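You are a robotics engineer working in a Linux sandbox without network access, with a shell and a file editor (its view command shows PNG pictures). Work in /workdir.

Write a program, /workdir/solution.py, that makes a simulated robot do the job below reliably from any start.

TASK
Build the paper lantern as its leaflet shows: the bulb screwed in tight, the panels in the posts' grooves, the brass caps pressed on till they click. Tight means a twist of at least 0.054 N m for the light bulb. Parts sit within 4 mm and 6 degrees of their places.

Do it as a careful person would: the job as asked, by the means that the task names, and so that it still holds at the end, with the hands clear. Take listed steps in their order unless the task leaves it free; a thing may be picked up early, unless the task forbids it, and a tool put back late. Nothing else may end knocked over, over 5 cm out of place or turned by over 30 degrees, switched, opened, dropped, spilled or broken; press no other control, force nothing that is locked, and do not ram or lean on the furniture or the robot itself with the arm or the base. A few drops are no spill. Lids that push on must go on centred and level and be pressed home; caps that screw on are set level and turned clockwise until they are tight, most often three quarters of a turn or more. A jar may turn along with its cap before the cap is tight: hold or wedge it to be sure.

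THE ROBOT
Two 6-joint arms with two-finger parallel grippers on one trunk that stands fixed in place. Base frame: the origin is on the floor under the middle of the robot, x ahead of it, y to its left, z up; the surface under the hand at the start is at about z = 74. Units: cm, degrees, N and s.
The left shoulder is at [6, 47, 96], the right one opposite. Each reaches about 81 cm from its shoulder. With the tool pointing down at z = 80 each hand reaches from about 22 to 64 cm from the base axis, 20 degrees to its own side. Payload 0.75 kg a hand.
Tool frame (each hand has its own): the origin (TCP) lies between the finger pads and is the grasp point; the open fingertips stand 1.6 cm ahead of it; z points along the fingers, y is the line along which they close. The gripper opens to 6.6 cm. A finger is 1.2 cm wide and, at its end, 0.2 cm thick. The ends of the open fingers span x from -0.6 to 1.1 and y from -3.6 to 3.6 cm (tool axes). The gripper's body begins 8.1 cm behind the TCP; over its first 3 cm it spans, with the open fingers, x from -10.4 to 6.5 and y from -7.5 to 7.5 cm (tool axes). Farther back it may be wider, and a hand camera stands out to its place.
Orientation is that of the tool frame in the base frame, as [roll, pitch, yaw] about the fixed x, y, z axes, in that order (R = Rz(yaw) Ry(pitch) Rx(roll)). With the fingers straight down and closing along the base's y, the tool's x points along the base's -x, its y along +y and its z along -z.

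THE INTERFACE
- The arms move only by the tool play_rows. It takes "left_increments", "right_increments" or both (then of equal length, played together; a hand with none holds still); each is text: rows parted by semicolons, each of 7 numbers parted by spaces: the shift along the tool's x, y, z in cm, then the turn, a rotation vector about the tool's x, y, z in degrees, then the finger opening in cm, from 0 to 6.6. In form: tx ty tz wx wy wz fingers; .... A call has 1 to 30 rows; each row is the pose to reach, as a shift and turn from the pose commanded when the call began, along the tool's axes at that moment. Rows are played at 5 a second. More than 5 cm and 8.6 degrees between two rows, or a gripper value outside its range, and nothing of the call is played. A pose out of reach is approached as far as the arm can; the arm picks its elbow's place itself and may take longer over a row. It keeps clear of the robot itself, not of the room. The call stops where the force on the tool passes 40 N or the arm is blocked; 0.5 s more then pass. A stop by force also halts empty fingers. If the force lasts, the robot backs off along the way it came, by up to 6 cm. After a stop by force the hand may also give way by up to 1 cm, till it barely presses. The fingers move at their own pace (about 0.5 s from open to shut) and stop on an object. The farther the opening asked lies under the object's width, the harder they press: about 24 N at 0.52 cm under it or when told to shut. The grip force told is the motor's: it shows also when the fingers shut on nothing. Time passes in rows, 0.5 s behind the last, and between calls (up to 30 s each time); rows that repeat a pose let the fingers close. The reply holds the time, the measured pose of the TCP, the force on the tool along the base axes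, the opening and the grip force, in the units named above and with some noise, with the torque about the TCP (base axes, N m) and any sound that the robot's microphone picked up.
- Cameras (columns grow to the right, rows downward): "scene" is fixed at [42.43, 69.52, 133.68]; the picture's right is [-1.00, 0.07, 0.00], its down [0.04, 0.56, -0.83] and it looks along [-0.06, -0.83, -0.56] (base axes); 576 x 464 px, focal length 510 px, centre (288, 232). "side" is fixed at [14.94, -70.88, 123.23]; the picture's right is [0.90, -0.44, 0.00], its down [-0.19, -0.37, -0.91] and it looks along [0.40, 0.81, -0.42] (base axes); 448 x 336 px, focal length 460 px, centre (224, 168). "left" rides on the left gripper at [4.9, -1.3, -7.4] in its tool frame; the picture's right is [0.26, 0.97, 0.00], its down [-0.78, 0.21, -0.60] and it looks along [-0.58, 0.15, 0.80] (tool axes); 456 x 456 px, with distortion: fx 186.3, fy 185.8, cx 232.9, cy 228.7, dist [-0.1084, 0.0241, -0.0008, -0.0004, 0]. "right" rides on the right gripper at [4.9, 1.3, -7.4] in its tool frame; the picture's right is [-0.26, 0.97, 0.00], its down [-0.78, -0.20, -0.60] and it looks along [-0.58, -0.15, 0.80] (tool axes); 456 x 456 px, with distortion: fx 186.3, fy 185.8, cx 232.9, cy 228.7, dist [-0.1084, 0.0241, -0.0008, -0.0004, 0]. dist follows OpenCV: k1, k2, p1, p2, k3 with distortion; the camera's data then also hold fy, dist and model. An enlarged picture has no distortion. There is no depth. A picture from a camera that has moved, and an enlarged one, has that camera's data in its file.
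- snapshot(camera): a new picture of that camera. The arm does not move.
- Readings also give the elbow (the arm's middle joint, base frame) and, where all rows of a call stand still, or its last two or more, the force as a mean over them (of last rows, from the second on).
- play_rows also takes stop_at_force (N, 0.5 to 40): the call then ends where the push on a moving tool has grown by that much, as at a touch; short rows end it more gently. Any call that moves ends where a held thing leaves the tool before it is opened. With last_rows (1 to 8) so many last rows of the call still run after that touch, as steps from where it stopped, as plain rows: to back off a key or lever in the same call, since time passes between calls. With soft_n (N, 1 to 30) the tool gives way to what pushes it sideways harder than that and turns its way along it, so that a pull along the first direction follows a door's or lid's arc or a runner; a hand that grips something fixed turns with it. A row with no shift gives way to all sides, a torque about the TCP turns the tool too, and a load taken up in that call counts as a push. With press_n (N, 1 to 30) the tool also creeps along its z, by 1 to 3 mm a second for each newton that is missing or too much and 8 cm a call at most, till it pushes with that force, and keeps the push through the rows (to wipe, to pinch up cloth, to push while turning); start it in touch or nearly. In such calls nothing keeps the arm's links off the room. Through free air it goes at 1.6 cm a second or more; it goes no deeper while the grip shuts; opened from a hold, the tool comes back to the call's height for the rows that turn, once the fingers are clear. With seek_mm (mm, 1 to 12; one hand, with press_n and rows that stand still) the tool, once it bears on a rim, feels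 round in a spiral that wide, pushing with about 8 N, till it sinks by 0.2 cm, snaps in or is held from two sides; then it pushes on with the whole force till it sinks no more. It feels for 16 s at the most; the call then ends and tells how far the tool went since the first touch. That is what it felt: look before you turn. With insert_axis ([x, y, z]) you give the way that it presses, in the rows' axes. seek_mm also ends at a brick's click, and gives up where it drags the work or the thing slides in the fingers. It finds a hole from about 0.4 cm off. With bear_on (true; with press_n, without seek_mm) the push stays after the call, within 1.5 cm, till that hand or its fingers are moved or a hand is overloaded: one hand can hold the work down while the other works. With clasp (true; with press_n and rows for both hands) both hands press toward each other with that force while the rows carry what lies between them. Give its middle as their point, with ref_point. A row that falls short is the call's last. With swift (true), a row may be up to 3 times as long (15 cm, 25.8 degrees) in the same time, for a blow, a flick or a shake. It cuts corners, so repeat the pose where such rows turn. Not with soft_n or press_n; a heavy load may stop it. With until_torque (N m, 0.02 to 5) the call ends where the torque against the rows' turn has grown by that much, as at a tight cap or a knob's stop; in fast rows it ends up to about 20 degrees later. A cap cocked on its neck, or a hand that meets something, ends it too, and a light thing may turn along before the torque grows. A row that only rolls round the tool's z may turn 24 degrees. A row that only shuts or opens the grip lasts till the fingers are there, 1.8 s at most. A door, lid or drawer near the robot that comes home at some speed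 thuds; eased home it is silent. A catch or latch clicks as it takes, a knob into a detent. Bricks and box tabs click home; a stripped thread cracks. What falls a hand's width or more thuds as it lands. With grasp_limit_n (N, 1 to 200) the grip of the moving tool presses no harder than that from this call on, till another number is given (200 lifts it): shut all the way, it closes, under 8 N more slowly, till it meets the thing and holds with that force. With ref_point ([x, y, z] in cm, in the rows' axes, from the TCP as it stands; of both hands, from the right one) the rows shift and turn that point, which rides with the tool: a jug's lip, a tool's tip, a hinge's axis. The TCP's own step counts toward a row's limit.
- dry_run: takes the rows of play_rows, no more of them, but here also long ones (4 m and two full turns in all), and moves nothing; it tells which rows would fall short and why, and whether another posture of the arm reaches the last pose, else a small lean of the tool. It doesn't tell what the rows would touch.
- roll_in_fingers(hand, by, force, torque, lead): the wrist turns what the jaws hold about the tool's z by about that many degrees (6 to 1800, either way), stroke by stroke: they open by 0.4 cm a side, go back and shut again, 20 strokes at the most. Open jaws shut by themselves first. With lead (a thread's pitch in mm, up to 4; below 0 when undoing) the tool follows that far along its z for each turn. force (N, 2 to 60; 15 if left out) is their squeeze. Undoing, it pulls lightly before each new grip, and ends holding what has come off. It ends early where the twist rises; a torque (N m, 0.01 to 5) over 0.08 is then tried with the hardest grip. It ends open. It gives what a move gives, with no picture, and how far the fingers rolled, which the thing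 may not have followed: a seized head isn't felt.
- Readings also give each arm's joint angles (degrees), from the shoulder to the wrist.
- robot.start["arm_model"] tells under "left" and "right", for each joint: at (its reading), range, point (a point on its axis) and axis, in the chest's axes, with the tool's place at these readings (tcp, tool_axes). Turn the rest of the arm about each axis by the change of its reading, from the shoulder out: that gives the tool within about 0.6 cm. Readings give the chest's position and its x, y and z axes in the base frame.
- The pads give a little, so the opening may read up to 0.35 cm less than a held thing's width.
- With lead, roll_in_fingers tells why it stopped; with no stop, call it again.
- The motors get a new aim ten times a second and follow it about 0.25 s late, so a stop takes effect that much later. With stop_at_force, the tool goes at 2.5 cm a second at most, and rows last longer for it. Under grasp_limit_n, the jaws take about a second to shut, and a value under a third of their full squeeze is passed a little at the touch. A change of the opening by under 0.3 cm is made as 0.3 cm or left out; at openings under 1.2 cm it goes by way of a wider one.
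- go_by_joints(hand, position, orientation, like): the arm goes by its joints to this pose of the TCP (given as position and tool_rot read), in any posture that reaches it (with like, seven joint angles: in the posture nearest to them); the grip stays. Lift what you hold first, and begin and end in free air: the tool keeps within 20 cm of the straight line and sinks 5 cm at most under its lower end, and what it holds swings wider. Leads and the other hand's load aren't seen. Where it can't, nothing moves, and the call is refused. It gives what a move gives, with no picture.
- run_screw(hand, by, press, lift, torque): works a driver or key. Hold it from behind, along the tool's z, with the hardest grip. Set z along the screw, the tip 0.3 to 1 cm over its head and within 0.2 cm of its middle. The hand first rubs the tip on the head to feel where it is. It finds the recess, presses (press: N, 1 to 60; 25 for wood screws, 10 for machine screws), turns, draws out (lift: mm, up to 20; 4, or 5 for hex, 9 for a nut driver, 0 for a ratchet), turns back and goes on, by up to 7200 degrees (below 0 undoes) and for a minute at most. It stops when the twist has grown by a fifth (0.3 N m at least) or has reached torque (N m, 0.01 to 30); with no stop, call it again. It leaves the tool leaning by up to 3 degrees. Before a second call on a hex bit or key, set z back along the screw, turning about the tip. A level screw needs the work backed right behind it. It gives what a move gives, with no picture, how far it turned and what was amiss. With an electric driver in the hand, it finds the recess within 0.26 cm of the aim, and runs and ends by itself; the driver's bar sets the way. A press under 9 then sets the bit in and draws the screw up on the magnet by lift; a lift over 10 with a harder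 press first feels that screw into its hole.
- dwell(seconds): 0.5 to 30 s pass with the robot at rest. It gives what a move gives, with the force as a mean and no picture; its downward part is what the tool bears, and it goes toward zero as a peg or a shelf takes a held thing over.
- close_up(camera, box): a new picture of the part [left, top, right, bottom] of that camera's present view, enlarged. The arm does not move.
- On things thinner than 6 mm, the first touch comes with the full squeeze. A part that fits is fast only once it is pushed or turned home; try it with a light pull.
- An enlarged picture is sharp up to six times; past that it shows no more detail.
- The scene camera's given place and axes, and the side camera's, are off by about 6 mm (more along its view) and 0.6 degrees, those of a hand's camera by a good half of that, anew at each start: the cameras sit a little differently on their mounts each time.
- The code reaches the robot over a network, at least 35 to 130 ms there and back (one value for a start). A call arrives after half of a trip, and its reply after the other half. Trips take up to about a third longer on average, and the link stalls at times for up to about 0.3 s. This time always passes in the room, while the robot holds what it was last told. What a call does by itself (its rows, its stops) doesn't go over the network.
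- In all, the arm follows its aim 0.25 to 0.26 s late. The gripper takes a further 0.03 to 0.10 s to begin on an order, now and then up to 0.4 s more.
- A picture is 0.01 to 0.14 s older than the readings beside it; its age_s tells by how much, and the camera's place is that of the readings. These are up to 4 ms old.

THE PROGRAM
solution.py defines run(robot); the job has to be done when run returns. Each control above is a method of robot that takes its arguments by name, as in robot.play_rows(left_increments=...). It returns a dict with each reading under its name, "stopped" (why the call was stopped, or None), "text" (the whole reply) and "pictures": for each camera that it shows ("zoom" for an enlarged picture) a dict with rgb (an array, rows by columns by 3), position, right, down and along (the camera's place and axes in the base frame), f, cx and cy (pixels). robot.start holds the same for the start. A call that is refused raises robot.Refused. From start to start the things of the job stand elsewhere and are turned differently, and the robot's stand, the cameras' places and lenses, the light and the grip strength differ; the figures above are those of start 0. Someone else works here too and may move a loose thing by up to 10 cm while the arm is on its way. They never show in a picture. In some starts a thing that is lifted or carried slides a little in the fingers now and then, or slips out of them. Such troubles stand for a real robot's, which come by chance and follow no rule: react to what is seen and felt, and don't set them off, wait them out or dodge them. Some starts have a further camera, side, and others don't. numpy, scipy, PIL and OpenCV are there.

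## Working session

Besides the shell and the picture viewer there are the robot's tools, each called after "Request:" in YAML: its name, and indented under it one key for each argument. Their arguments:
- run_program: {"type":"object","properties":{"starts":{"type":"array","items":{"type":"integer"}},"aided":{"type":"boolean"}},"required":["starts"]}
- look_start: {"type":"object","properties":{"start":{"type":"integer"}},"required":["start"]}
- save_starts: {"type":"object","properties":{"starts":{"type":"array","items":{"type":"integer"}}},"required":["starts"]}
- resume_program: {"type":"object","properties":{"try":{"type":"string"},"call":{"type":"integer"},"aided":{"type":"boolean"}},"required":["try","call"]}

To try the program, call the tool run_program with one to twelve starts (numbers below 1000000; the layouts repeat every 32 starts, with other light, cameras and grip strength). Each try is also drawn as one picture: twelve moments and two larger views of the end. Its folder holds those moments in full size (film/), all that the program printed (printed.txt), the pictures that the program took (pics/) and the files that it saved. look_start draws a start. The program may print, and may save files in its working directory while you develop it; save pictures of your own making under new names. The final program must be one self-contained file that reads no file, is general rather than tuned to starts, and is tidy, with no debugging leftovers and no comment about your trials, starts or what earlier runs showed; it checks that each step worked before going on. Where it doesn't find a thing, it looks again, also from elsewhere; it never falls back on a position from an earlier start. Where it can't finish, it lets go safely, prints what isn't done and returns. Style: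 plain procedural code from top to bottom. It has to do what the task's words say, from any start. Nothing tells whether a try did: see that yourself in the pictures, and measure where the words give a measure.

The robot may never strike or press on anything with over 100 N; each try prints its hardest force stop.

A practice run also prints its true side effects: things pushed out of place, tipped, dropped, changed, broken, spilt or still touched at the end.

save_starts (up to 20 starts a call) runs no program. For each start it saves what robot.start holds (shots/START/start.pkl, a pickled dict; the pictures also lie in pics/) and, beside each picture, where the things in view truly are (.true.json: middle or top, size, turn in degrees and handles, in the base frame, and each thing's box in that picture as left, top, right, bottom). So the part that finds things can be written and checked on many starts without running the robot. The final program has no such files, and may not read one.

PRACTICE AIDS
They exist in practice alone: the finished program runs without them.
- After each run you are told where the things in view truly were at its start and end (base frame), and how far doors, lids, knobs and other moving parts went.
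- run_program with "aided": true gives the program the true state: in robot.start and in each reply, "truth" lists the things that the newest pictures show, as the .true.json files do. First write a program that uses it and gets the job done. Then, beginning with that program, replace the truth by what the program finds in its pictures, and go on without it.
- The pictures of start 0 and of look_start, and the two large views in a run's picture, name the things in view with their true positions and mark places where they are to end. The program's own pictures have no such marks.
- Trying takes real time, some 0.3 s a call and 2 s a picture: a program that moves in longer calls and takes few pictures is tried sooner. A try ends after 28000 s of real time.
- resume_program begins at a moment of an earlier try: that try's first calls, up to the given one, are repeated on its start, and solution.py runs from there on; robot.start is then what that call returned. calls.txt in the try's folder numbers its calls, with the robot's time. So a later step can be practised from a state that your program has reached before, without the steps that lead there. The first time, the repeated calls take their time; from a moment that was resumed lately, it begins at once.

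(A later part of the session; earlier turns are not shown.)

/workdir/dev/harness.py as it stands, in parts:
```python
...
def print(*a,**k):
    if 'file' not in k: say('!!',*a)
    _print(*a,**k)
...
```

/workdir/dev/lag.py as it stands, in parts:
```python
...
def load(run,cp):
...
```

Request:
run_program:
  starts: [33,42,43,46,64,65,66,67,68,69,70,72]

```text
start 33: the program ran to its end; ended at 837 s after 498 calls; force stops 0; side effects: none; picture: runs/034_start33/film.png
truly, at the start (base frame, cm): lantern base middle [54.1, -18.1, 76.4], turned -177.0 degrees; lantern post middle [35.5, 3.3, 82.8], turned -90.0 degrees; lantern post middle [35.5, -1.9, 82.8], turned 90.0 degrees; lantern post middle [35.5, -7.1, 82.8], turned 0.0 degrees; lantern post middle [35.5, -12.3, 82.8], turned -90.0 degrees; paper panel middle [47.3, 0.0, 81.1], turned -90.0 degrees; paper panel middle [51.7, 0.0, 81.1], turned -90.0 degrees; paper panel middle [55.3, 0.0, 81.1], turned -90.0 degrees; paper panel middle [59.7, 0.0, 81.1], turned -90.0 degrees; lantern top frame middle [55.1, -36.9, 76.3], turned -112.0 degrees; light bulb middle [31.8, -36.8, 75.5], turned 71.0 degrees; brass post cap middle [43.0, -27.9, 74.8], turned -53.0 degrees; brass post cap middle [41.8, 6.1, 74.8], turned 105.0 degrees; brass post cap middle [38.3, -30.0, 74.8], turned -10.0 degrees; brass post cap middle [37.3, -18.5, 74.8], turned -93.0 degrees; orange cassette case middle [44.8, 65.2, 79.8], turned -90.0 degrees
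truly, at the end (base frame, cm): lantern base middle [48.1, -16.6, 76.4], turned -179.0 degrees; lantern post middle [42.8, -22.1, 83.6], turned 0.0 degrees; lantern post middle [53.4, -11.2, 83.6], turned 180.0 degrees; lantern post middle [53.6, -21.9, 83.6], turned 91.0 degrees; lantern post middle [42.6, -11.3, 83.6], turned -89.0 degrees; paper panel middle [48.2, -22.0, 83.5], turned -179.0 degrees; paper panel middle [53.5, -16.6, 83.5], turned -89.0 degrees; paper panel middle [42.7, -16.7, 83.5], turned -89.0 degrees; paper panel middle [59.7, 0.0, 81.1], turned -90.0 degrees; lantern top frame middle [55.1, -36.9, 76.3], turned -112.0 degrees; light bulb middle [48.1, -16.6, 80.7], turned -52.0 degrees; brass post cap middle [43.0, -27.9, 74.8], turned -53.0 degrees; brass post cap middle [41.8, 6.1, 74.8], turned 105.0 degrees; brass post cap middle [38.3, -30.0, 74.8], turned -10.0 degrees; brass post cap middle [37.3, -18.5, 74.8], turned -93.0 degrees; carousel column middle [33.5, 43.0, 77.6], turned 90.0 degrees
Trouble: post 4 does not go into its hole.
Trouble: post 4 does not go into its hole.
Trouble: panel 4 is out of reach.
Trouble: panel 4 is out of reach.
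Trouble: panel 4 is out of reach.
Trouble: panel 4 is out of reach.
Trouble: panel 4 is out of reach.
Trouble: panel 4 is out of reach.
Trouble: panel 4 is out of reach.
Stopped: a step has failed again and again.
Not done: panel, frame, cap.

start 42: the program ran to its end; ended at 1203 s after 658 calls; force stops 0; side effects: none; picture: runs/034_start42/film.png
truly, at the start (base frame, cm): lantern base middle [47.3, 0.6, 76.4], turned -175.0 degrees; lantern post middle [30.5, 18.3, 82.8], turned -90.0 degrees; lantern post middle [30.5, 13.1, 82.8], turned 90.0 degrees; lantern post middle [30.5, 7.9, 82.8], turned 0.0 degrees; lantern post middle [30.5, 2.7, 82.8], turned -90.0 degrees; paper panel middle [42.3, 15.0, 81.1], turned -90.0 degrees; paper panel middle [46.7, 15.0, 81.1], turned -90.0 degrees; paper panel middle [50.3, 15.0, 81.1], turned -90.0 degrees; paper panel middle [54.7, 15.0, 81.1], turned -90.0 degrees; lantern top frame middle [47.6, -21.9, 76.3], turned -19.0 degrees; light bulb middle [31.4, -8.0, 75.5], turned -84.0 degrees; brass post cap middle [30.0, 26.5, 74.8], turned -31.0 degrees; brass post cap middle [35.3, 5.5, 74.8], turned -87.0 degrees; brass post cap middle [37.6, -10.4, 74.8], turned 99.0 degrees; brass post cap middle [53.8, -10.2, 74.8], turned -179.0 degrees; yellow valve middle [31.6, -34.3, 78.2], turned -90.0 degrees
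truly, at the end (base frame, cm): lantern base middle [32.1, -9.8, 76.4], turned -180.0 degrees; lantern post middle [26.7, -4.4, 83.6], turned -90.0 degrees; lantern post middle [26.7, -15.2, 83.6], turned 0.0 degrees; lantern post middle [37.5, -15.1, 83.6], turned 90.0 degrees; lantern post middle [37.5, -4.3, 83.6], turned -180.0 degrees; paper panel middle [32.1, -15.2, 83.5], turned -180.0 degrees; paper panel middle [26.7, -9.7, 83.5], turned -90.0 degrees; paper panel middle [32.1, -4.3, 83.5], turned 0.0 degrees; paper panel middle [37.5, -9.7, 83.5], turned -90.0 degrees; lantern top frame middle [32.1, -9.8, 92.6], turned 90.0 degrees; light bulb middle [32.1, -9.8, 80.7], turned -98.0 degrees; brass post cap middle [26.7, -4.4, 92.7], turned 90.0 degrees; brass post cap middle [37.5, -4.3, 92.7], turned 76.0 degrees; brass post cap middle [26.7, -15.2, 92.7], turned -134.0 degrees; brass post cap middle [37.5, -15.1, 92.7], turned -44.0 degrees; yellow valve middle [31.6, -34.3, 78.2], turned -90.0 degrees
The lantern is built.

start 43: the program ran to its end; ended at 1223 s after 676 calls; force stops 0; side effects: none; picture: runs/034_start43/film.png
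truly, at the start (base frame, cm): lantern base middle [52.7, 3.0, 76.4], turned 27.0 degrees; lantern post middle [35.5, 23.3, 82.8], turned -90.0 degrees; lantern post middle [35.5, 18.1, 82.8], turned 90.0 degrees; lantern post middle [35.5, 12.9, 82.8], turned 0.0 degrees; lantern post middle [35.5, 7.7, 82.8], turned -90.0 degrees; paper panel middle [47.3, 20.0, 81.1], turned -90.0 degrees; paper panel middle [51.7, 20.0, 81.1], turned -90.0 degrees; paper panel middle [55.3, 20.0, 81.1], turned -90.0 degrees; paper panel middle [59.7, 20.0, 81.1], turned -90.0 degrees; lantern top frame middle [58.6, -17.8, 76.3], turned -104.0 degrees; light bulb middle [31.4, -21.2, 75.5], turned -94.0 degrees; brass post cap middle [43.3, -9.9, 74.8], turned -25.0 degrees; brass post cap middle [34.1, -9.7, 74.8], turned -156.0 degrees; brass post cap middle [40.7, 1.0, 74.8], turned -93.0 degrees; brass post cap middle [44.3, -21.7, 74.8], turned -77.0 degrees; yellow valve middle [36.6, -29.3, 78.2], turned -90.0 degrees
truly, at the end (base frame, cm): lantern base middle [45.9, 6.4, 76.4], turned 2.0 degrees; lantern post middle [51.2, 11.9, 83.6], turned -178.0 degrees; lantern post middle [51.5, 1.1, 83.6], turned 91.0 degrees; lantern post middle [40.3, 11.6, 83.6], turned -88.0 degrees; lantern post middle [40.6, 0.8, 83.6], turned 2.0 degrees; paper panel middle [45.8, 11.8, 83.5], turned 2.0 degrees; paper panel middle [51.3, 6.5, 83.5], turned -89.0 degrees; paper panel middle [40.5, 6.2, 83.5], turned -89.0 degrees; paper panel middle [46.0, 1.0, 83.5], turned 2.0 degrees; lantern top frame middle [45.9, 6.3, 92.6], turned -88.0 degrees; light bulb middle [45.9, 6.4, 80.7], turned -89.0 degrees; brass post cap middle [51.5, 1.1, 92.7], turned -102.0 degrees; brass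 post cap middle [40.3, 11.6, 92.7], turned -162.0 degrees; brass post cap middle [51.2, 11.9, 92.7], turned 151.0 degrees; brass post cap middle [40.6, 0.8, 92.7], turned -163.0 degrees; tube shield middle [36.6, -34.8, 78.3], turned 90.0 degrees
The lantern is built.

start 46: the program ran to its end; ended at 1267 s after 637 calls; force stops 1, the hardest at 46 N; side effects: none; picture: runs/034_start46/film.png
truly, at the start (base frame, cm): lantern base middle [48.0, -2.2, 76.4], turned -92.0 degrees; lantern post middle [30.5, 18.3, 82.8], turned -90.0 degrees; lantern post middle [30.5, 13.1, 82.8], turned 90.0 degrees; lantern post middle [30.5, 7.9, 82.8], turned 0.0 degrees; lantern post middle [30.5, 2.7, 82.8], turned -90.0 degrees; paper panel middle [42.3, 15.0, 81.1], turned -90.0 degrees; paper panel middle [46.7, 15.0, 81.1], turned -90.0 degrees; paper panel middle [50.3, 15.0, 81.1], turned -90.0 degrees; paper panel middle [54.7, 15.0, 81.1], turned -90.0 degrees; lantern top frame middle [52.6, -21.3, 76.3], turned -173.0 degrees; light bulb middle [39.5, -24.4, 75.5], turned -67.0 degrees; brass post cap middle [27.9, 32.7, 74.8], turned 4.0 degrees; brass post cap middle [30.9, -5.8, 74.8], turned 115.0 degrees; brass post cap middle [60.6, 0.8, 74.8], turned 99.0 degrees; brass post cap middle [31.2, -17.9, 74.8], turned -138.0 degrees; white valve middle [37.2, -34.3, 78.2], turned -90.0 degrees
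truly, at the end (base frame, cm): lantern base middle [40.7, -2.1, 76.4], turned -106.0 degrees; lantern post middle [37.1, 4.6, 83.6], turned -107.0 degrees; lantern post middle [44.4, -8.8, 83.6], turned 74.0 degrees; lantern post middle [47.4, 1.6, 83.6], turned 164.0 degrees; lantern post middle [34.0, -5.7, 83.6], turned -16.0 degrees; paper panel middle [42.3, 3.1, 83.5], turned -17.0 degrees; paper panel middle [35.6, -0.5, 83.5], turned -107.0 degrees; paper panel middle [39.2, -7.2, 83.5], turned -17.0 degrees; paper panel middle [45.9, -3.6, 83.5], turned -106.0 degrees; lantern top frame middle [40.7, -2.1, 92.6], turned -107.0 degrees; light bulb middle [40.7, -2.1, 80.7], turned -63.0 degrees; brass post cap middle [37.1, 4.6, 92.7], turned 177.0 degrees; brass post cap middle [47.4, 1.5, 92.7], turned -103.0 degrees; brass post cap middle [34.1, -5.7, 92.7], turned -105.0 degrees; brass post cap middle [44.4, -8.8, 92.7], turned -59.0 degrees; yellow valve middle [31.6, -34.3, 78.2], turned -90.0 degrees
The lantern is built.

start 64: the program ran to its end; ended at 1163 s after 650 calls; force stops 0; side effects: none; picture: runs/034_start64/film.png
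truly, at the start (base frame, cm): lantern base middle [49.4, 0.5, 76.4], turned 94.0 degrees; lantern post middle [35.5, 23.3, 82.8], turned -90.0 degrees; lantern post middle [35.5, 18.1, 82.8], turned 90.0 degrees; lantern post middle [35.5, 12.9, 82.8], turned 0.0 degrees; lantern post middle [35.5, 7.7, 82.8], turned -90.0 degrees; paper panel middle [47.3, 20.0, 81.1], turned -90.0 degrees; paper panel middle [51.7, 20.0, 81.1], turned -90.0 degrees; paper panel middle [55.3, 20.0, 81.1], turned -90.0 degrees; paper panel middle [59.7, 20.0, 81.1], turned -90.0 degrees; lantern top frame middle [54.3, -17.5, 76.3], turned -88.0 degrees; light bulb middle [41.3, -21.4, 75.5], turned 72.0 degrees; brass post cap middle [32.6, 1.3, 74.8], turned -7.0 degrees; brass post cap middle [42.9, 22.5, 74.8], turned 21.0 degrees; brass post cap middle [29.8, -8.8, 74.8], turned 36.0 degrees; brass post cap middle [62.2, -6.9, 74.8], turned -163.0 degrees; carousel platter middle [49.5, 41.5, 76.3], turned -90.0 degrees
truly, at the end (base frame, cm): lantern base middle [45.1, 5.6, 76.4], turned 88.0 degrees; lantern post middle [50.6, 10.9, 83.6], turned 178.0 degrees; lantern post middle [50.3, 0.1, 83.6], turned 88.0 degrees; lantern post middle [39.8, 11.2, 83.6], turned -92.0 degrees; lantern post middle [39.5, 0.4, 83.6], turned -2.0 degrees; paper panel middle [39.7, 5.8, 83.5], turned -92.0 degrees; paper panel middle [45.2, 11.1, 83.5], turned -2.0 degrees; paper panel middle [44.8, 0.2, 83.5], turned -1.0 degrees; paper panel middle [50.5, 5.5, 83.5], turned -92.0 degrees; lantern top frame middle [45.0, 5.7, 92.6], turned -92.0 degrees; light bulb middle [45.1, 5.6, 80.7], turned -112.0 degrees; brass post cap middle [39.8, 11.2, 92.7], turned -139.0 degrees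; brass post cap middle [50.6, 10.9, 92.7], turned 88.0 degrees; brass post cap middle [39.5, 0.4, 92.7], turned -150.0 degrees; brass post cap middle [50.3, 0.1, 92.7], turned -109.0 degrees; tube shield middle [36.6, -34.8, 78.3], turned 90.0 degrees
The lantern is built.

start 65: the program ran to its end; ended at 1213 s after 683 calls; force stops 0; side effects: none; picture: runs/034_start65/film.png
truly, at the start (base frame, cm): lantern base middle [54.1, -18.1, 76.4], turned -177.0 degrees; lantern post middle [35.5, 3.3, 82.8], turned -90.0 degrees; lantern post middle [35.5, -1.9, 82.8], turned 90.0 degrees; lantern post middle [35.5, -7.1, 82.8], turned 0.0 degrees; lantern post middle [35.5, -12.3, 82.8], turned -90.0 degrees; paper panel middle [47.3, 0.0, 81.1], turned -90.0 degrees; paper panel middle [51.7, 0.0, 81.1], turned -90.0 degrees; paper panel middle [55.3, 0.0, 81.1], turned -90.0 degrees; paper panel middle [59.7, 0.0, 81.1], turned -90.0 degrees; lantern top frame middle [55.1, -36.9, 76.3], turned -112.0 degrees; light bulb middle [31.8, -36.8, 75.5], turned 71.0 degrees; brass post cap middle [43.0, -27.9, 74.8], turned -53.0 degrees; brass post cap middle [41.8, 6.1, 74.8], turned 105.0 degrees; brass post cap middle [38.3, -30.0, 74.8], turned -10.0 degrees; brass post cap middle [37.3, -18.5, 74.8], turned -93.0 degrees; white valve middle [42.2, -49.3, 78.2], turned -90.0 degrees
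truly, at the end (base frame, cm): lantern base middle [48.4, -16.9, 76.4], turned 179.0 degrees; lantern post middle [42.9, -22.3, 83.6], turned 0.0 degrees; lantern post middle [53.9, -11.6, 83.6], turned 179.0 degrees; lantern post middle [53.7, -22.4, 83.6], turned 89.0 degrees; lantern post middle [43.0, -11.5, 83.6], turned -91.0 degrees; paper panel middle [48.3, -22.3, 83.5], turned 179.0 degrees; paper panel middle [48.5, -11.6, 83.5], turned 180.0 degrees; paper panel middle [53.8, -17.0, 83.5], turned -91.0 degrees; paper panel middle [43.0, -16.9, 83.5], turned -91.0 degrees; lantern top frame middle [48.4, -16.9, 92.6], turned 179.0 degrees; light bulb middle [48.4, -16.9, 80.7], turned -53.0 degrees; brass post cap middle [53.7, -22.4, 92.7], turned -92.0 degrees; brass post cap middle [43.0, -11.5, 92.7], turned 150.0 degrees; brass post cap middle [53.9, -11.5, 92.7], turned -179.0 degrees; brass post cap middle [42.9, -22.3, 92.7], turned -107.0 degrees; carousel column middle [33.5, 43.0, 77.6], turned 90.0 degrees
The lantern is built.

start 66: the program ran to its end; ended at 1279 s after 696 calls; force stops 0; side effects: none; picture: runs/034_start66/film.png
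truly, at the start (base frame, cm): lantern base middle [49.7, 3.8, 76.4], turned 143.0 degrees; lantern post middle [35.5, 23.3, 82.8], turned -90.0 degrees; lantern post middle [35.5, 18.1, 82.8], turned 90.0 degrees; lantern post middle [35.5, 12.9, 82.8], turned 0.0 degrees; lantern post middle [35.5, 7.7, 82.8], turned -90.0 degrees; paper panel middle [47.3, 20.0, 81.1], turned -90.0 degrees; paper panel middle [51.7, 20.0, 81.1], turned -90.0 degrees; paper panel middle [55.3, 20.0, 81.1], turned -90.0 degrees; paper panel middle [59.7, 20.0, 81.1], turned -90.0 degrees; lantern top frame middle [52.0, -16.2, 76.3], turned -97.0 degrees; light bulb middle [39.2, -13.3, 75.5], turned -69.0 degrees; brass post cap middle [31.2, -12.1, 74.8], turned 54.0 degrees; brass post cap middle [40.0, -20.6, 74.8], turned 67.0 degrees; brass post cap middle [62.8, -3.3, 74.8], turned -24.0 degrees; brass post cap middle [30.6, -4.7, 74.8], turned 25.0 degrees; yellow valve middle [36.6, -29.3, 78.2], turned -90.0 degrees
truly, at the end (base frame, cm): lantern base middle [45.1, 6.8, 76.4], turned 178.0 degrees; lantern post middle [50.7, 12.1, 83.6], turned 179.0 degrees; lantern post middle [50.4, 1.3, 83.6], turned 88.0 degrees; lantern post middle [39.9, 12.4, 83.6], turned -92.0 degrees; lantern post middle [39.5, 1.5, 83.6], turned -2.0 degrees; paper panel middle [45.3, 12.3, 83.5], turned -1.0 degrees; paper panel middle [39.7, 7.0, 83.5], turned -92.0 degrees; paper panel middle [44.9, 1.4, 83.5], turned -1.0 degrees; paper panel middle [50.6, 6.7, 83.5], turned -92.0 degrees; lantern top frame middle [45.1, 6.8, 92.6], turned 88.0 degrees; light bulb middle [45.1, 6.8, 80.7], turned -84.0 degrees; brass post cap middle [50.4, 1.3, 92.7], turned -97.0 degrees; brass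 post cap middle [39.9, 12.4, 92.7], turned -74.0 degrees; brass post cap middle [39.5, 1.5, 92.7], turned -169.0 degrees; brass post cap middle [50.7, 12.1, 92.7], turned 88.0 degrees; tube shield middle [36.6, -34.8, 78.3], turned 90.0 degrees
The lantern is built.

start 67: the program ran to its end; ended at 1256 s after 756 calls; force stops 0; side effects: none; picture: runs/034_start67/film.png
truly, at the start (base frame, cm): lantern base middle [53.0, -2.2, 76.4], turned 19.0 degrees; lantern post middle [30.5, 18.3, 82.8], turned -90.0 degrees; lantern post middle [30.5, 13.1, 82.8], turned 90.0 degrees; lantern post middle [30.5, 7.9, 82.8], turned 0.0 degrees; lantern post middle [30.5, 2.7, 82.8], turned -90.0 degrees; paper panel middle [42.3, 15.0, 81.1], turned -90.0 degrees; paper panel middle [46.7, 15.0, 81.1], turned -90.0 degrees; paper panel middle [50.3, 15.0, 81.1], turned -90.0 degrees; paper panel middle [54.7, 15.0, 81.1], turned -90.0 degrees; lantern top frame middle [53.3, -20.4, 76.3], turned -96.0 degrees; light bulb middle [39.3, 2.0, 75.5], turned 54.0 degrees; brass post cap middle [41.7, -17.3, 74.8], turned 153.0 degrees; brass post cap middle [36.2, -12.8, 74.8], turned -29.0 degrees; brass post cap middle [40.9, -9.5, 74.8], turned 121.0 degrees; brass post cap middle [39.1, -27.0, 74.8], turned 0.0 degrees; white valve middle [37.2, -34.3, 78.2], turned -90.0 degrees
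truly, at the end (base frame, cm): lantern base middle [40.5, 1.2, 76.4], turned 0.0 degrees; lantern post middle [45.8, 6.6, 83.6], turned -180.0 degrees; lantern post middle [35.0, 6.6, 83.6], turned -90.0 degrees; lantern post middle [45.9, -4.2, 83.6], turned 90.0 degrees; lantern post middle [35.1, -4.2, 83.6], turned 0.0 degrees; paper panel middle [45.9, 1.2, 83.5], turned -89.0 degrees; paper panel middle [40.5, -4.2, 83.5], turned 0.0 degrees; paper panel middle [35.1, 1.2, 83.5], turned -90.0 degrees; paper panel middle [40.5, 6.6, 83.5], turned 0.0 degrees; lantern top frame middle [40.4, 1.3, 92.6], turned -90.0 degrees; light bulb middle [40.5, 1.2, 80.7], turned -73.0 degrees; brass post cap middle [46.0, -4.2, 92.7], turned -76.0 degrees; brass post cap middle [35.0, 6.6, 92.7], turned -164.0 degrees; brass post cap middle [35.1, -4.2, 92.7], turned -91.0 degrees; brass post cap middle [45.8, 6.6, 92.7], turned -88.0 degrees; yellow valve middle [31.6, -34.3, 78.2], turned -90.0 degrees
Trouble: the bulb does not go into its socket.
Trouble: the bulb does not go into its socket.
Trouble: cap 4 is no longer in the hand.
Trouble: cap 4 is no longer in the hand.
The lantern is built.

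start 68: the program ran to its end; ended at 1441 s after 774 calls; force stops 0; side effects: lantern cap is still touched; picture: runs/034_start68/film.png
truly, at the start (base frame, cm): lantern base middle [47.7, 3.8, 76.4], turned -102.0 degrees; lantern post middle [35.5, 23.3, 82.8], turned -90.0 degrees; lantern post middle [35.5, 18.1, 82.8], turned 90.0 degrees; lantern post middle [35.5, 12.9, 82.8], turned 0.0 degrees; lantern post middle [35.5, 7.7, 82.8], turned -90.0 degrees; paper panel middle [47.3, 20.0, 81.1], turned -90.0 degrees; paper panel middle [51.7, 20.0, 81.1], turned -90.0 degrees; paper panel middle [55.3, 20.0, 81.1], turned -90.0 degrees; paper panel middle [59.7, 20.0, 81.1], turned -90.0 degrees; lantern top frame middle [48.7, -15.7, 76.3], turned -4.0 degrees; light bulb middle [60.3, 6.6, 75.5], turned -100.0 degrees; brass post cap middle [42.1, 23.9, 74.8], turned 54.0 degrees; brass post cap middle [32.2, -0.8, 74.8], turned 5.0 degrees; brass post cap middle [30.7, 3.2, 74.8], turned 84.0 degrees; brass post cap middle [34.1, -11.6, 74.8], turned 112.0 degrees; yellow valve middle [36.6, -29.3, 78.2], turned -90.0 degrees
truly, at the end (base frame, cm): lantern base middle [45.6, 6.7, 76.4], turned -90.0 degrees; lantern post middle [51.0, 12.1, 83.6], turned 180.0 degrees; lantern post middle [50.9, 1.3, 83.6], turned 90.0 degrees; lantern post middle [40.2, 12.1, 83.6], turned -90.0 degrees; lantern post middle [40.1, 1.3, 83.6], turned 0.0 degrees; paper panel middle [45.5, 1.3, 83.5], turned -1.0 degrees; paper panel middle [45.6, 12.1, 83.5], turned 0.0 degrees; paper panel middle [40.2, 6.8, 83.5], turned -91.0 degrees; paper panel middle [51.0, 6.8, 83.5], turned -90.0 degrees; lantern top frame middle [45.5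, 6.7, 92.6], turned 90.0 degrees; light bulb middle [45.6, 6.7, 80.7], turned -96.0 degrees; brass post cap middle [40.2, 12.1, 92.7], turned 121.0 degrees; brass post cap middle [1.7, -11.3, 14.8], turned -54.0 degrees; brass post cap middle [40.1, 1.3, 92.7], turned -169.0 degrees; brass post cap middle [50.9, 1.3, 92.7], turned -89.0 degrees; yellow valve middle [36.6, -29.3, 78.2], turned -90.0 degrees
Trouble: cap 2 is no longer in the hand.
Trouble: cap 2 is not found.
Trouble: cap 2 is not found.
Trouble: cap 2 is not found.
Trouble: row 12 steps farther than a row can; nothing moved.
Trouble: row 13 steps farther than a row can; nothing moved.
Trouble: row 13 steps farther than a row can; nothing moved.
Stopped: a step has failed again and again.
Stopped: row 11 steps farther than a row can; nothing moved.
Not done: cap.

start 69: the program ran to its end; ended at 822 s after 415 calls; force stops 0; side effects: none; picture: runs/034_start69/film.png
truly, at the start (base frame, cm): lantern base middle [47.5, 8.6, 76.4], turned 99.0 degrees; lantern post middle [35.5, 28.3, 82.8], turned -90.0 degrees; lantern post middle [35.5, 23.1, 82.8], turned 90.0 degrees; lantern post middle [35.5, 17.9, 82.8], turned 0.0 degrees; lantern post middle [35.5, 12.7, 82.8], turned -90.0 degrees; paper panel middle [47.3, 25.0, 81.1], turned -90.0 degrees; paper panel middle [51.7, 25.0, 81.1], turned -90.0 degrees; paper panel middle [55.3, 25.0, 81.1], turned -90.0 degrees; paper panel middle [59.7, 25.0, 81.1], turned -90.0 degrees; lantern top frame middle [50.4, -13.2, 76.3], turned -177.0 degrees; light bulb middle [61.4, -4.5, 75.5], turned -105.0 degrees; brass post cap middle [67.2, 8.1, 74.8], turned 142.0 degrees; brass post cap middle [33.9, -4.3, 74.8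], turned 4.0 degrees; brass post cap middle [29.9, 25.1, 74.8], turned 36.0 degrees; brass post cap middle [43.3, 20.2, 74.8], turned 136.0 degrees; yellow valve middle [36.6, -24.3, 78.2], turned -90.0 degrees
truly, at the end (base frame, cm): lantern base middle [47.1, 8.8, 76.4], turned 98.0 degrees; lantern post middle [42.6, 2.7, 83.6], turned 8.0 degrees; lantern post middle [53.2, 4.3, 83.6], turned 98.0 degrees; lantern post middle [41.0, 13.4, 83.6], turned -82.0 degrees; lantern post middle [51.7, 14.9, 83.6], turned -172.0 degrees; paper panel middle [47.9, 3.5, 83.5], turned 9.0 degrees; paper panel middle [41.8, 8.1, 83.5], turned -82.0 degrees; paper panel middle [46.4, 14.1, 83.5], turned -172.0 degrees; paper panel middle [52.5, 9.6, 83.5], turned -81.0 degrees; lantern top frame middle [49.4, -7.3, 76.3], turned -176.0 degrees; light bulb middle [47.1, 8.8, 80.7], turned -106.0 degrees; brass post cap middle [39.2, -8.0, 75.3], turned 144.0 degrees; brass post cap middle [33.9, -4.3, 74.8], turned 4.0 degrees; brass post cap middle [29.9, 25.1, 74.8], turned 36.0 degrees; brass post cap middle [43.3, 20.2, 74.8], turned 136.0 degrees; tube shield middle [36.6, -29.8, 78.3], turned 90.0 degrees
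Trouble: frame is out of reach.
Trouble: frame is out of reach.
Trouble: frame is out of reach.
Trouble: frame is out of reach.
Trouble: frame is out of reach.
Trouble: frame is out of reach.
Trouble: frame is out of reach.
Stopped: a step has failed again and again.
Not done: frame, cap.

start 70: the program ran to its end; ended at 1312 s after 708 calls; force stops 0; side effects: none; picture: runs/034_start70/film.png
truly, at the start (base frame, cm): lantern base middle [49.7, 3.4, 76.4], turned 61.0 degrees; lantern post middle [35.5, 23.3, 82.8], turned -90.0 degrees; lantern post middle [35.5, 18.1, 82.8], turned 90.0 degrees; lantern post middle [35.5, 12.9, 82.8], turned 0.0 degrees; lantern post middle [35.5, 7.7, 82.8], turned -90.0 degrees; paper panel middle [47.3, 20.0, 81.1], turned -90.0 degrees; paper panel middle [51.7, 20.0, 81.1], turned -90.0 degrees; paper panel middle [55.3, 20.0, 81.1], turned -90.0 degrees; paper panel middle [59.7, 20.0, 81.1], turned -90.0 degrees; lantern top frame middle [53.3, -14.9, 76.3], turned -90.0 degrees; light bulb middle [35.6, -14.0, 75.5], turned -178.0 degrees; brass post cap middle [42.9, -20.8, 74.8], turned -126.0 degrees; brass post cap middle [28.7, 7.8, 74.8], turned -66.0 degrees; brass post cap middle [63.8, -7.1, 74.8], turned 177.0 degrees; brass post cap middle [34.2, -6.2, 74.8], turned 75.0 degrees; yellow valve middle [36.6, -29.2, 78.2], turned -90.0 degrees
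truly, at the end (base frame, cm): lantern base middle [45.6, 6.7, 76.4], turned 90.0 degrees; lantern post middle [51.0, 12.1, 83.6], turned -180.0 degrees; lantern post middle [51.0, 1.3, 83.6], turned 90.0 degrees; lantern post middle [40.2, 12.1, 83.6], turned -90.0 degrees; lantern post middle [40.2, 1.3, 83.6], turned 0.0 degrees; paper panel middle [40.2, 6.7, 83.5], turned -89.0 degrees; paper panel middle [51.0, 6.8, 83.5], turned -90.0 degrees; paper panel middle [45.5, 12.1, 83.5], turned 0.0 degrees; paper panel middle [45.7, 1.3, 83.5], turned 0.0 degrees; lantern top frame middle [45.5, 6.7, 92.6], turned -90.0 degrees; light bulb middle [45.6, 6.7, 80.7], turned -96.0 degrees; brass post cap middle [51.0, 1.3, 92.7], turned -93.0 degrees; brass post cap middle [50.9, 12.1, 92.7], turned 104.0 degrees; brass post cap middle [40.2, 12.1, 92.7], turned -149.0 degrees; brass post cap middle [40.3, 1.3, 92.7], turned -44.0 degrees; tube shield middle [36.6, -34.7, 78.3], turned 90.0 degrees
Trouble: frame is not where it was.
Trouble: cap 2 is no longer in the hand.
The lantern is built.

start 72: the program ran to its end; ended at 1156 s after 635 calls; force stops 1, the hardest at 51 N; side effects: none; picture: runs/034_start72/film.png
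truly, at the start (base frame, cm): lantern base middle [53.7, -17.5, 76.4], turned -133.0 degrees; lantern post middle [35.5, 3.3, 82.8], turned -90.0 degrees; lantern post middle [35.5, -1.9, 82.8], turned 90.0 degrees; lantern post middle [35.5, -7.1, 82.8], turned 0.0 degrees; lantern post middle [35.5, -12.3, 82.8], turned -90.0 degrees; paper panel middle [47.3, 0.0, 81.1], turned -90.0 degrees; paper panel middle [51.7, 0.0, 81.1], turned -90.0 degrees; paper panel middle [55.3, 0.0, 81.1], turned -90.0 degrees; paper panel middle [59.7, 0.0, 81.1], turned -90.0 degrees; lantern top frame middle [57.8, -38.6, 76.3], turned -89.0 degrees; light bulb middle [42.1, -38.6, 75.5], turned -156.0 degrees; brass post cap middle [41.7, -0.4, 74.8], turned -117.0 degrees; brass post cap middle [30.1, 7.8, 74.8], turned -2.0 degrees; brass post cap middle [39.6, -19.5, 74.8], turned -23.0 degrees; brass post cap middle [38.3, -31.6, 74.8], turned -142.0 degrees; orange cassette case middle [44.8, 65.2, 79.8], turned -90.0 degrees
truly, at the end (base frame, cm): lantern base middle [44.5, -22.4, 76.4], turned -132.0 degrees; lantern post middle [44.9, -30.0, 83.6], turned 48.0 degrees; lantern post middle [36.9, -22.8, 83.6], turned -42.0 degrees; lantern post middle [52.1, -22.0, 83.6], turned 138.0 degrees; lantern post middle [44.1, -14.8, 83.6], turned -132.0 degrees; paper panel middle [40.5, -18.8, 83.5], turned -132.0 degrees; paper panel middle [40.9, -26.4, 83.5], turned 138.0 degrees; paper panel middle [48.2, -18.4, 83.5], turned 137.0 degrees; paper panel middle [48.5, -26.1, 83.5], turned -132.0 degrees; lantern top frame middle [44.5, -22.3, 92.6], turned -42.0 degrees; light bulb middle [44.5, -22.4, 80.7], turned -32.0 degrees; brass post cap middle [36.9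, -22.8, 92.7], turned 168.0 degrees; brass post cap middle [44.1, -14.8, 92.7], turned 95.0 degrees; brass post cap middle [44.9, -30.0, 92.7], turned -47.0 degrees; brass post cap middle [52.1, -22.0, 92.7], turned -90.0 degrees
The lantern is built.
```

```bash
cd /workdir; W=330 ./mockshow /tmp/mock_b.txt; ./lg 034_start68 | sed -n '/cap 2 is no longer/,$p' | grep -v REJECTED | cut -c1-170 | head -40; ./lg 034_start68 | grep -B12 "cap 2 is no longer" | cut -c1-200
```

```text
0 t114 len4118 SITE (45.5,6.5|0) -20.0 t17 R:base(30,79)>[46,7](30,75) R:bulb(31,-108)>[36,-10](31,0) stroke 100 R:frame(10,92)>[50,-16](10,-180) R:cap 2(30,-7)>[36,-8](30,150) !! The lantern is built.
1 t551 len3334 SITE (45.5,-18.0|60) -41.2 t294 R:cap 1(0,-93)>[32,-26](0,24) R:base(0,-87)>[46,-18](0,-55) R:bulb(-15,-21)>[60,-19](-15,-2) stroke 180 !! The lantern is built.
2 t218 len4398 SITE (45.5,6.5|0) -22.0 t76 L:base(15,-22)>[45,7](15,15) stroke 100 R:frame(10,83)>[53,-14](10,0) R:cap 1(10,-155)>[33,-10](10,-60) R:cap 3(0,112)>[40,-10](0,-83) R:cap 4(50,51)>[53,-7](50,0) !! The lantern is built.
3 t143 len3676 SITE (40.5,1.5|0) -23.9 t67 R:bulb(-12,131)>[22,-9](-12,-133) R:base(45,94)>[40,2](45,75) stroke 110 R:cap 3(-30,121)>[45,-22](-30,180) !! The lantern is built.
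4 t109 len3845 SITE (45.5,6.5|0) -24.2 t14 L:base(15,3)>[45,7](15,15) L:bulb(30,-31)>[32,-7](30,-81) stroke 100 R:cap 2(0,-149)>[32,-6](0,69) !! The lantern is built.
6 t92 len4267 SITE (45.5,6.5|0) -20.6 t21 L:base(15,-14)>[45,6](15,15) stroke 100 R:frame(10,90)>[53,-13](10,120) R:cap 2(-10,75)>[41,-10](-10,180) R:cap 3(-10,-126)>[38,-12](-10,150) !! The lantern is built.
7 t188 len3819 SITE (40.5,1.5|0) -22.9 t91 R:bulb(-1,151)>[43,-14](-1,180) R:base(30,63)>[40,2](30,75) stroke 110 R:cap 2(0,-16)>[50,-14](0,-103) R:cap 1(10,-154)>[39,-20](10,-90) !! The lantern is built.
8 t201 len3078 SITE (47.0,-21.0|45) -34.4 t147 R:cap 3(0,-23)>[33,-29](0,46) R:base(0,-118)>[47,-21](0,-140) stroke 180 !! The lantern is built.
9 t221 len3918 SITE (36.5,-27.0|75) -37.4 t135 R:frame(10,-96)>[62,-38](10,120) R:bulb(1,59)>[53,-42](1,150) R:base(15,55)>[37,-27](15,75) stroke 180 R:cap 3(-10,20)>[54,-32](-10,-90) R:cap 2(0,156)>[60,-39](0,110) R:cap 2(0,105)>[54,-30](0,174) !! The lantern is built.
11 t97 len4353 SITE (45.5,6.5|0) -22.6 t16 R:cap 2(-10,87)>[30,0](-10,120) L:base(15,-48)>[45,6](15,-75) R:bulb(-1,86)>[45,-6](-1,0) stroke 100 R:frame(20,76)>[56,-14](20,0) R:cap 1(0,69)>[39,-12](0,28) R:cap 4(0,-77)>[53,-17](0,-171) !! The lantern is built.
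12 t192 len3609 SITE (40.5,-4.5|0) -33.6 t95 R:cap 4(-40,114)>[42,-21](50,-60) R:cap 2(0,36)>[27,-12](0,-152) R:base(30,45)>[41,-4](30,75) stroke 180 R:cap 1(-10,87)>[42,-22](-10,0) !! The lantern is built.
13 t83 len3832 SITE (45.5,6.5|0) -24.2 t17 L:cap 3(-30,24)>[31,-9](-30,-60) R:base(30,74)>[46,6](30,75) stroke 100 R:cap 4(40,63)>[41,-12](40,150) !! The lantern is built.
14 t178 len3629 SITE (40.5,-1.5|75) -29.8 t98 R:cap 2(-10,115)>[34,-12](-10,-60) R:base(15,73)>[40,-1](15,60) stroke 180 R:cap 3(10,-153)>[45,-18](10,-90) !! The lantern is built.
15 t142 len4004 SITE (40.5,6.5|0) -16.4 t63 L:base(15,-96)>[40,7](15,-90) L:bulb(29,-4)>[33,-12](29,-70) stroke 110 R:frame(10,14)>[52,-16](10,0) R:cap 1(0,20)>[31,-6](0,114) !! The lantern is built.
[582 1131s] !! Trouble: cap 2 is no longer in the hand.
[587 1134s]   -> is_at cap 2 False
[623 1205s] !! Trouble: cap 2 is not found.
[628 1209s]   -> is_at cap 2 False
[666 1286s] !! Trouble: cap 2 is not found.
[672 1297s]   -> is_at cap 2 False
[695 1342s]   -> examine left camera cap 2 [48.88 29.36] False 
[709 1370s] !! Trouble: cap 2 is not found.
[713 1370s]   -> is_at cap 2 False
[718 1376s]    reply play_rows right hand out of reach, approached as far as the arm can: row 12 (row 12: joint 5 at its end (1 is at the shoulder); short by 2.4 cm and 8
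[720 1378s]    reply play_rows right hand out of reach, approached as far as the arm can: row 1 (row 1: joint 5 at its end (1 is at the shoulder); short by 0.7 cm and 2.0
[722 1379s]    reply play_rows right hand out of reach, approached as far as the arm can: row 1 (row 1: joint 5 at its end (1 is at the shoulder); short by 0.7 cm and 2.0
[732 1396s]    reply play_rows right hand out of reach, approached as far as the arm can: row 3 (row 3: joint 5 at its end (1 is at the shoulder); short by 0.5 cm and 3.0
[735 1401s]    reply play_rows right hand out of reach, approached as far as the arm can: row 5 (row 5: joint 5 at its end (1 is at the shoulder); short by 0.5 cm and 2.0
[738 1405s]    reply play_rows right hand out of reach, approached as far as the arm can: row 3 (row 3: joint 5 at its end (1 is at the shoulder); short by 1.9 cm and 3.0
[742 1411s]    reply play_rows right hand out of reach, approached as far as the arm can: row 1 (row 1: joint 5 at its end (1 is at the shoulder); short by 0.9 cm and 2.0
[744 1412s]    reply play_rows right hand out of reach, approached as far as the arm can: row 1 (row 1: joint 5 at its end (1 is at the shoulder); short by 0.9 cm and 2.0
[747 1416s]    reply play_rows right hand out of reach, approached as far as the arm can: row 4 (row 4: joint 5 at its end (1 is at the shoulder); short by 0.5 cm and 2.0
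[751 1423s] REFUSED play_rows row 12 steps farther than a row can; nothing moved
[751 1423s] !! Trouble: row 12 steps farther than a row can; nothing moved.
[756 1427s]   -> is_at cap 2 False
[760 1427s] REFUSED play_rows row 13 steps farther than a row can; nothing moved
[760 1427s] !! Trouble: row 13 steps farther than a row can; nothing moved.
[765 1434s]   -> is_at cap 2 False
[769 1434s] REFUSED play_rows row 13 steps farther than a row can; nothing moved
[769 1434s] !! Trouble: row 13 steps farther than a row can; nothing moved.
[769 1434s] !! Stopped: a step has failed again and again.
[770 1440s] REFUSED play_rows row 11 steps farther than a row can; nothing moved
[770 1440s] !! Stopped: row 11 steps farther than a row can; nothing moved.
[770 1440s] !! Not done: cap.
[770 1440s] END real 2981s cpu 202s
[563 1090s]   -> line_up None sd 0.126 mm [305.6 -12.2 794.6] deg [ 8.7 93.9 -7.9]
[563 1090s]   -> pick_up width 1.57
[563 1090s] put_down right [ 32.43 -10.25  74.89] yaw 120.0 tilt 90.0
[566 1102s]   -> line_up None sd 0.137 mm [323.7 -99.6 797.9] deg [-91.5  51.5  90.7]
[568 1104s]   -> hover mm [-0.5 -1.4  0.6] deg [ 0.  -0.2 -0.3]
[569 1105s]   -> ease_in mm [-1.7  1.  -0.4] deg [0.  0.1 0.4] F [-0. -0. -1.] read [-3.4 -3.5  7.7]
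[569 1105s] let_go right cap 2 [ 32.37 -10.34  75.06] yaw 120.0 tilt 90.1 lean -5 az 131
[572 1109s] pick_up left cap 2 lean 31 az -60 at [-0.97  0.    1.52] [ 32.56 -10.26  74.88] yaw 119.6 tilt 91.1
[580 1126s]   -> line_up None sd 0.134 mm [ 324.3 -101.   792.4] deg [-89.3  52.7  90.9]
[580 1126s]   -> pick_up width 1.58
[581 1130s]    reply play_rows heard: thud, thud | stopped in row 12 (left hand): the held thing left the tool; the commanded pose is now the measured one
[582 1131s] lose cap 2
[582 1131s] !! Trouble: cap 2 is no longer in the hand.
```

View /workdir/runs/034_start68/film.png

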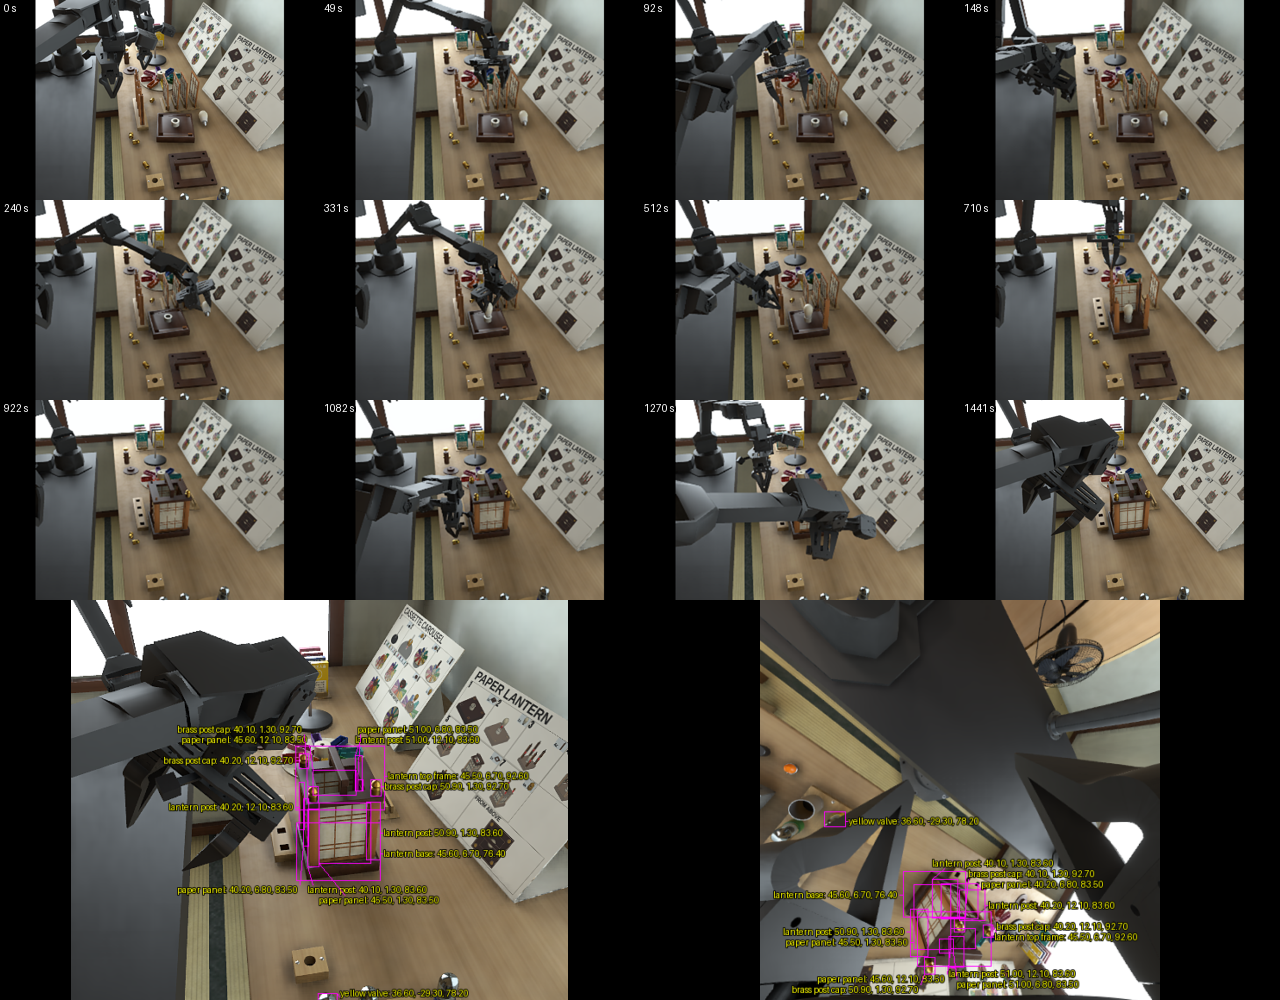

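```bash
cd /workdir && cat dev/calls.py; python3 dev/calls.py 034_start68 left 579 583 | cut -c1-150; python3 dev/calls.py 034_start68 right 716 752 | cut -c1-150; python3 - <<'E'
import pickle,numpy as np
C=pickle.load(open('/workdir/runs/034_start68/calls.pkl','rb'))
for c in C:
    if 714<=c[0]<=770: print(c[0],c[1],'L' if 'left_increments' in c[2] else 'R',c[3]['right_joint angles'])
E
```

```text
import pickle,sys,glob,numpy as np
for n,k,kw,r in pickle.load(open(glob.glob(f'/workdir/runs/{sys.argv[1]}*/calls.pkl')[0],'rb')):
    h=sys.argv[2]
    if int(sys.argv[3])<=n<=int(sys.argv[4]): print(n,k[:4],len(kw.get(h+'_increments','').split(';')),r[h+'_position'],r[h+'_tool_rot'],r[h+'_width'],r[h+'_grasp_force'],r[h+'_force'],r[h+'_ft_torque'])
579 play 7 [32.16, -7.92, 80.61] [-176.5, 29.6, 124.3] 1.58 32.3 [0.3, -2.2, -5.9] [-0.17, -0.05, 0.0]
581 play 30 [32.6, -8.87, 94.9] [-147.0, 17.8, 166.6] 0.0 25.0 [-2.6, 5.0, -1.1] [-0.16, -0.09, 0.07]
582 go_b 1 [32.55, -8.86, 94.89] [-146.9, 17.7, 166.6] 0.0 24.7 [0.3, -0.8, -1.0] [0.01, -0.1, 0.02]
718 play 24 [24.71, -29.67, 110.34] [142.1, -3.4, -83.5] 6.58 0.2 [-5.4, -2.4, -3.5] [0.01, -0.2, -0.06]
720 play 29 [24.42, -29.22, 110.35] [141.7, -4.0, -84.0] 6.58 0.0 [-5.3, -3.3, -2.4] [0.12, -0.1, -0.02]
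722 play 30 [24.22, -29.53, 109.99] [140.5, -4.5, -84.4] 6.58 0.1 [4.9, 2.7, 1.9] [-0.08, 0.04, 0.04]
723 play 2 [23.9, -29.48, 110.22] [139.7, -4.2, -86.8] 6.58 0.1 [5.9, 3.4, 2.4] [-0.02, 0.01, 0.02]
725 play 1 [23.9, -29.48, 110.22] [139.7, -4.2, -86.8] 6.58 0.1 [6.0, 3.3, 1.9] [-0.09, 0.03, 0.04]
726 play 1 [23.9, -29.49, 110.22] [139.7, -4.2, -86.8] 6.58 0.1 [6.0, 3.8, 2.3] [-0.11, 0.0, 0.02]
728 play 1 [23.9, -29.49, 110.22] [139.7, -4.2, -86.8] 6.58 0.0 [5.2, 4.2, 2.5] [-0.08, -0.02, 0.04]
732 play 30 [24.37, -29.81, 109.71] [140.9, -5.4, -82.5] 6.58 0.2 [-5.8, -4.0, -3.4] [0.13, -0.07, -0.07]
733 play 12 [20.02, -23.58, 111.15] [141.4, -25.1, -118.6] 6.58 0.1 [5.6, 4.1, 1.6] [-0.12, 0.06, 0.16]
735 play 30 [21.07, -26.81, 110.98] [140.4, -20.1, -106.2] 6.58 0.0 [4.6, 3.4, 1.7] [0.1, -0.09, -0.09]
736 play 5 [25.04, -31.14, 108.65] [145.3, -14.2, -103.3] 6.58 0.0 [5.7, 3.8, 2.3] [-0.05, 0.16, 0.04]
738 play 22 [22.8, -29.8, 110.15] [141.8, -17.3, -102.1] 6.58 0.0 [0.8, -0.2, -3.5] [0.05, -0.2, -0.06]
740 play 1 [22.8, -29.8, 110.17] [141.9, -17.5, -102.3] 6.58 0.1 [-0.4, -0.4, -4.3] [0.03, -0.12, -0.05]
742 play 25 [22.75, -29.75, 110.18] [141.9, -17.7, -102.5] 6.58 0.0 [-0.7, -1.1, -2.7] [-0.02, -0.07, 0.0]
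744 play 30 [22.68, -29.75, 110.29] [142.1, -17.3, -102.3] 6.58 0.0 [3.7, 3.0, -0.3] [0.03, -0.02, -0.04]
745 play 5 [22.89, -27.36, 110.03] [141.6, -18.6, -112.9] 6.58 0.1 [-3.6, -2.3, -2.0] [-0.13, 0.08, 0.05]
747 play 30 [22.66, -29.57, 110.45] [142.0, -17.2, -103.2] 6.58 0.0 [6.3, 3.2, 1.7] [0.13, -0.08, -0.08]
748 play 5 [21.04, -25.55, 108.97] [144.5, -12.1, -113.1] 6.58 0.1 [5.3, 2.8, 3.2] [-0.16, 0.09, 0.08]
750 play 1 [21.04, -25.55, 108.96] [144.5, -12.1, -113.1] 6.58 0.0 [5.6, 3.7, 2.1] [-0.12, 0.08, 0.09]
718 play_rows R [32.6, 1.1, 0.0, 88.5, 16.2, 125.3, -57.6]
720 play_rows R [33.4, 1.3, 0.0, 88.5, 16.9, 125.4, -55.8]
722 play_rows R [33.0, 1.3, 0.0, 89.6, 16.9, 125.5, -55.8]
723 play_rows R [32.2, 0.7, 0.0, 90.2, 18.9, 125.5, -53.6]
725 play_rows L [32.2, 0.7, 0.0, 90.2, 18.9, 125.5, -53.6]
726 play_rows L [32.2, 0.7, 0.0, 90.2, 18.9, 125.5, -53.6]
728 play_rows L [32.2, 0.7, 0.0, 90.2, 18.9, 125.5, -53.6]
732 play_rows R [33.5, 1.6, 0.0, 89.8, 15.0, 125.5, -57.5]
733 play_rows R [39.6, 1.1, 0.0, 90.1, 32.4, 121.7, -3.8]
735 play_rows R [37.0, 0.2, 0.0, 90.9, 25.7, 125.5, -21.4]
736 play_rows R [29.0, -0.9, 0.0, 93.8, 15.8, 121.1, -39.3]
738 play_rows R [32.8, -0.9, 0.0, 92.7, 19.3, 125.4, -33.2]
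740 play_rows L [32.8, -0.9, 0.0, 92.6, 19.3, 125.5, -32.9]
742 play_rows R [32.9, -0.9, 0.0, 92.6, 19.4, 125.5, -32.5]
744 play_rows R [32.9, -1.1, 0.0, 92.6, 19.4, 125.5, -32.8]
745 play_rows R [32.7, 0.1, 0.0, 92.1, 26.0, 122.0, -20.9]
747 play_rows R [32.8, -1.2, 0.0, 92.4, 20.2, 125.4, -31.7]
748 play_rows R [36.5, -4.3, 0.0, 97.2, 26.9, 113.7, -21.4]
750 play_rows L [36.5, -4.3, 0.0, 97.2, 26.9, 113.7, -21.4]
754 play_rows L [36.5, -4.3, 0.0, 97.2, 26.9, 113.7, -21.4]
764 play_rows L [36.5, -4.3, 0.0, 97.2, 26.9, 113.7, -21.4]
770 play_rows L [36.5, -4.3, 0.0, 97.2, 26.9, 113.7, -21.4]
```

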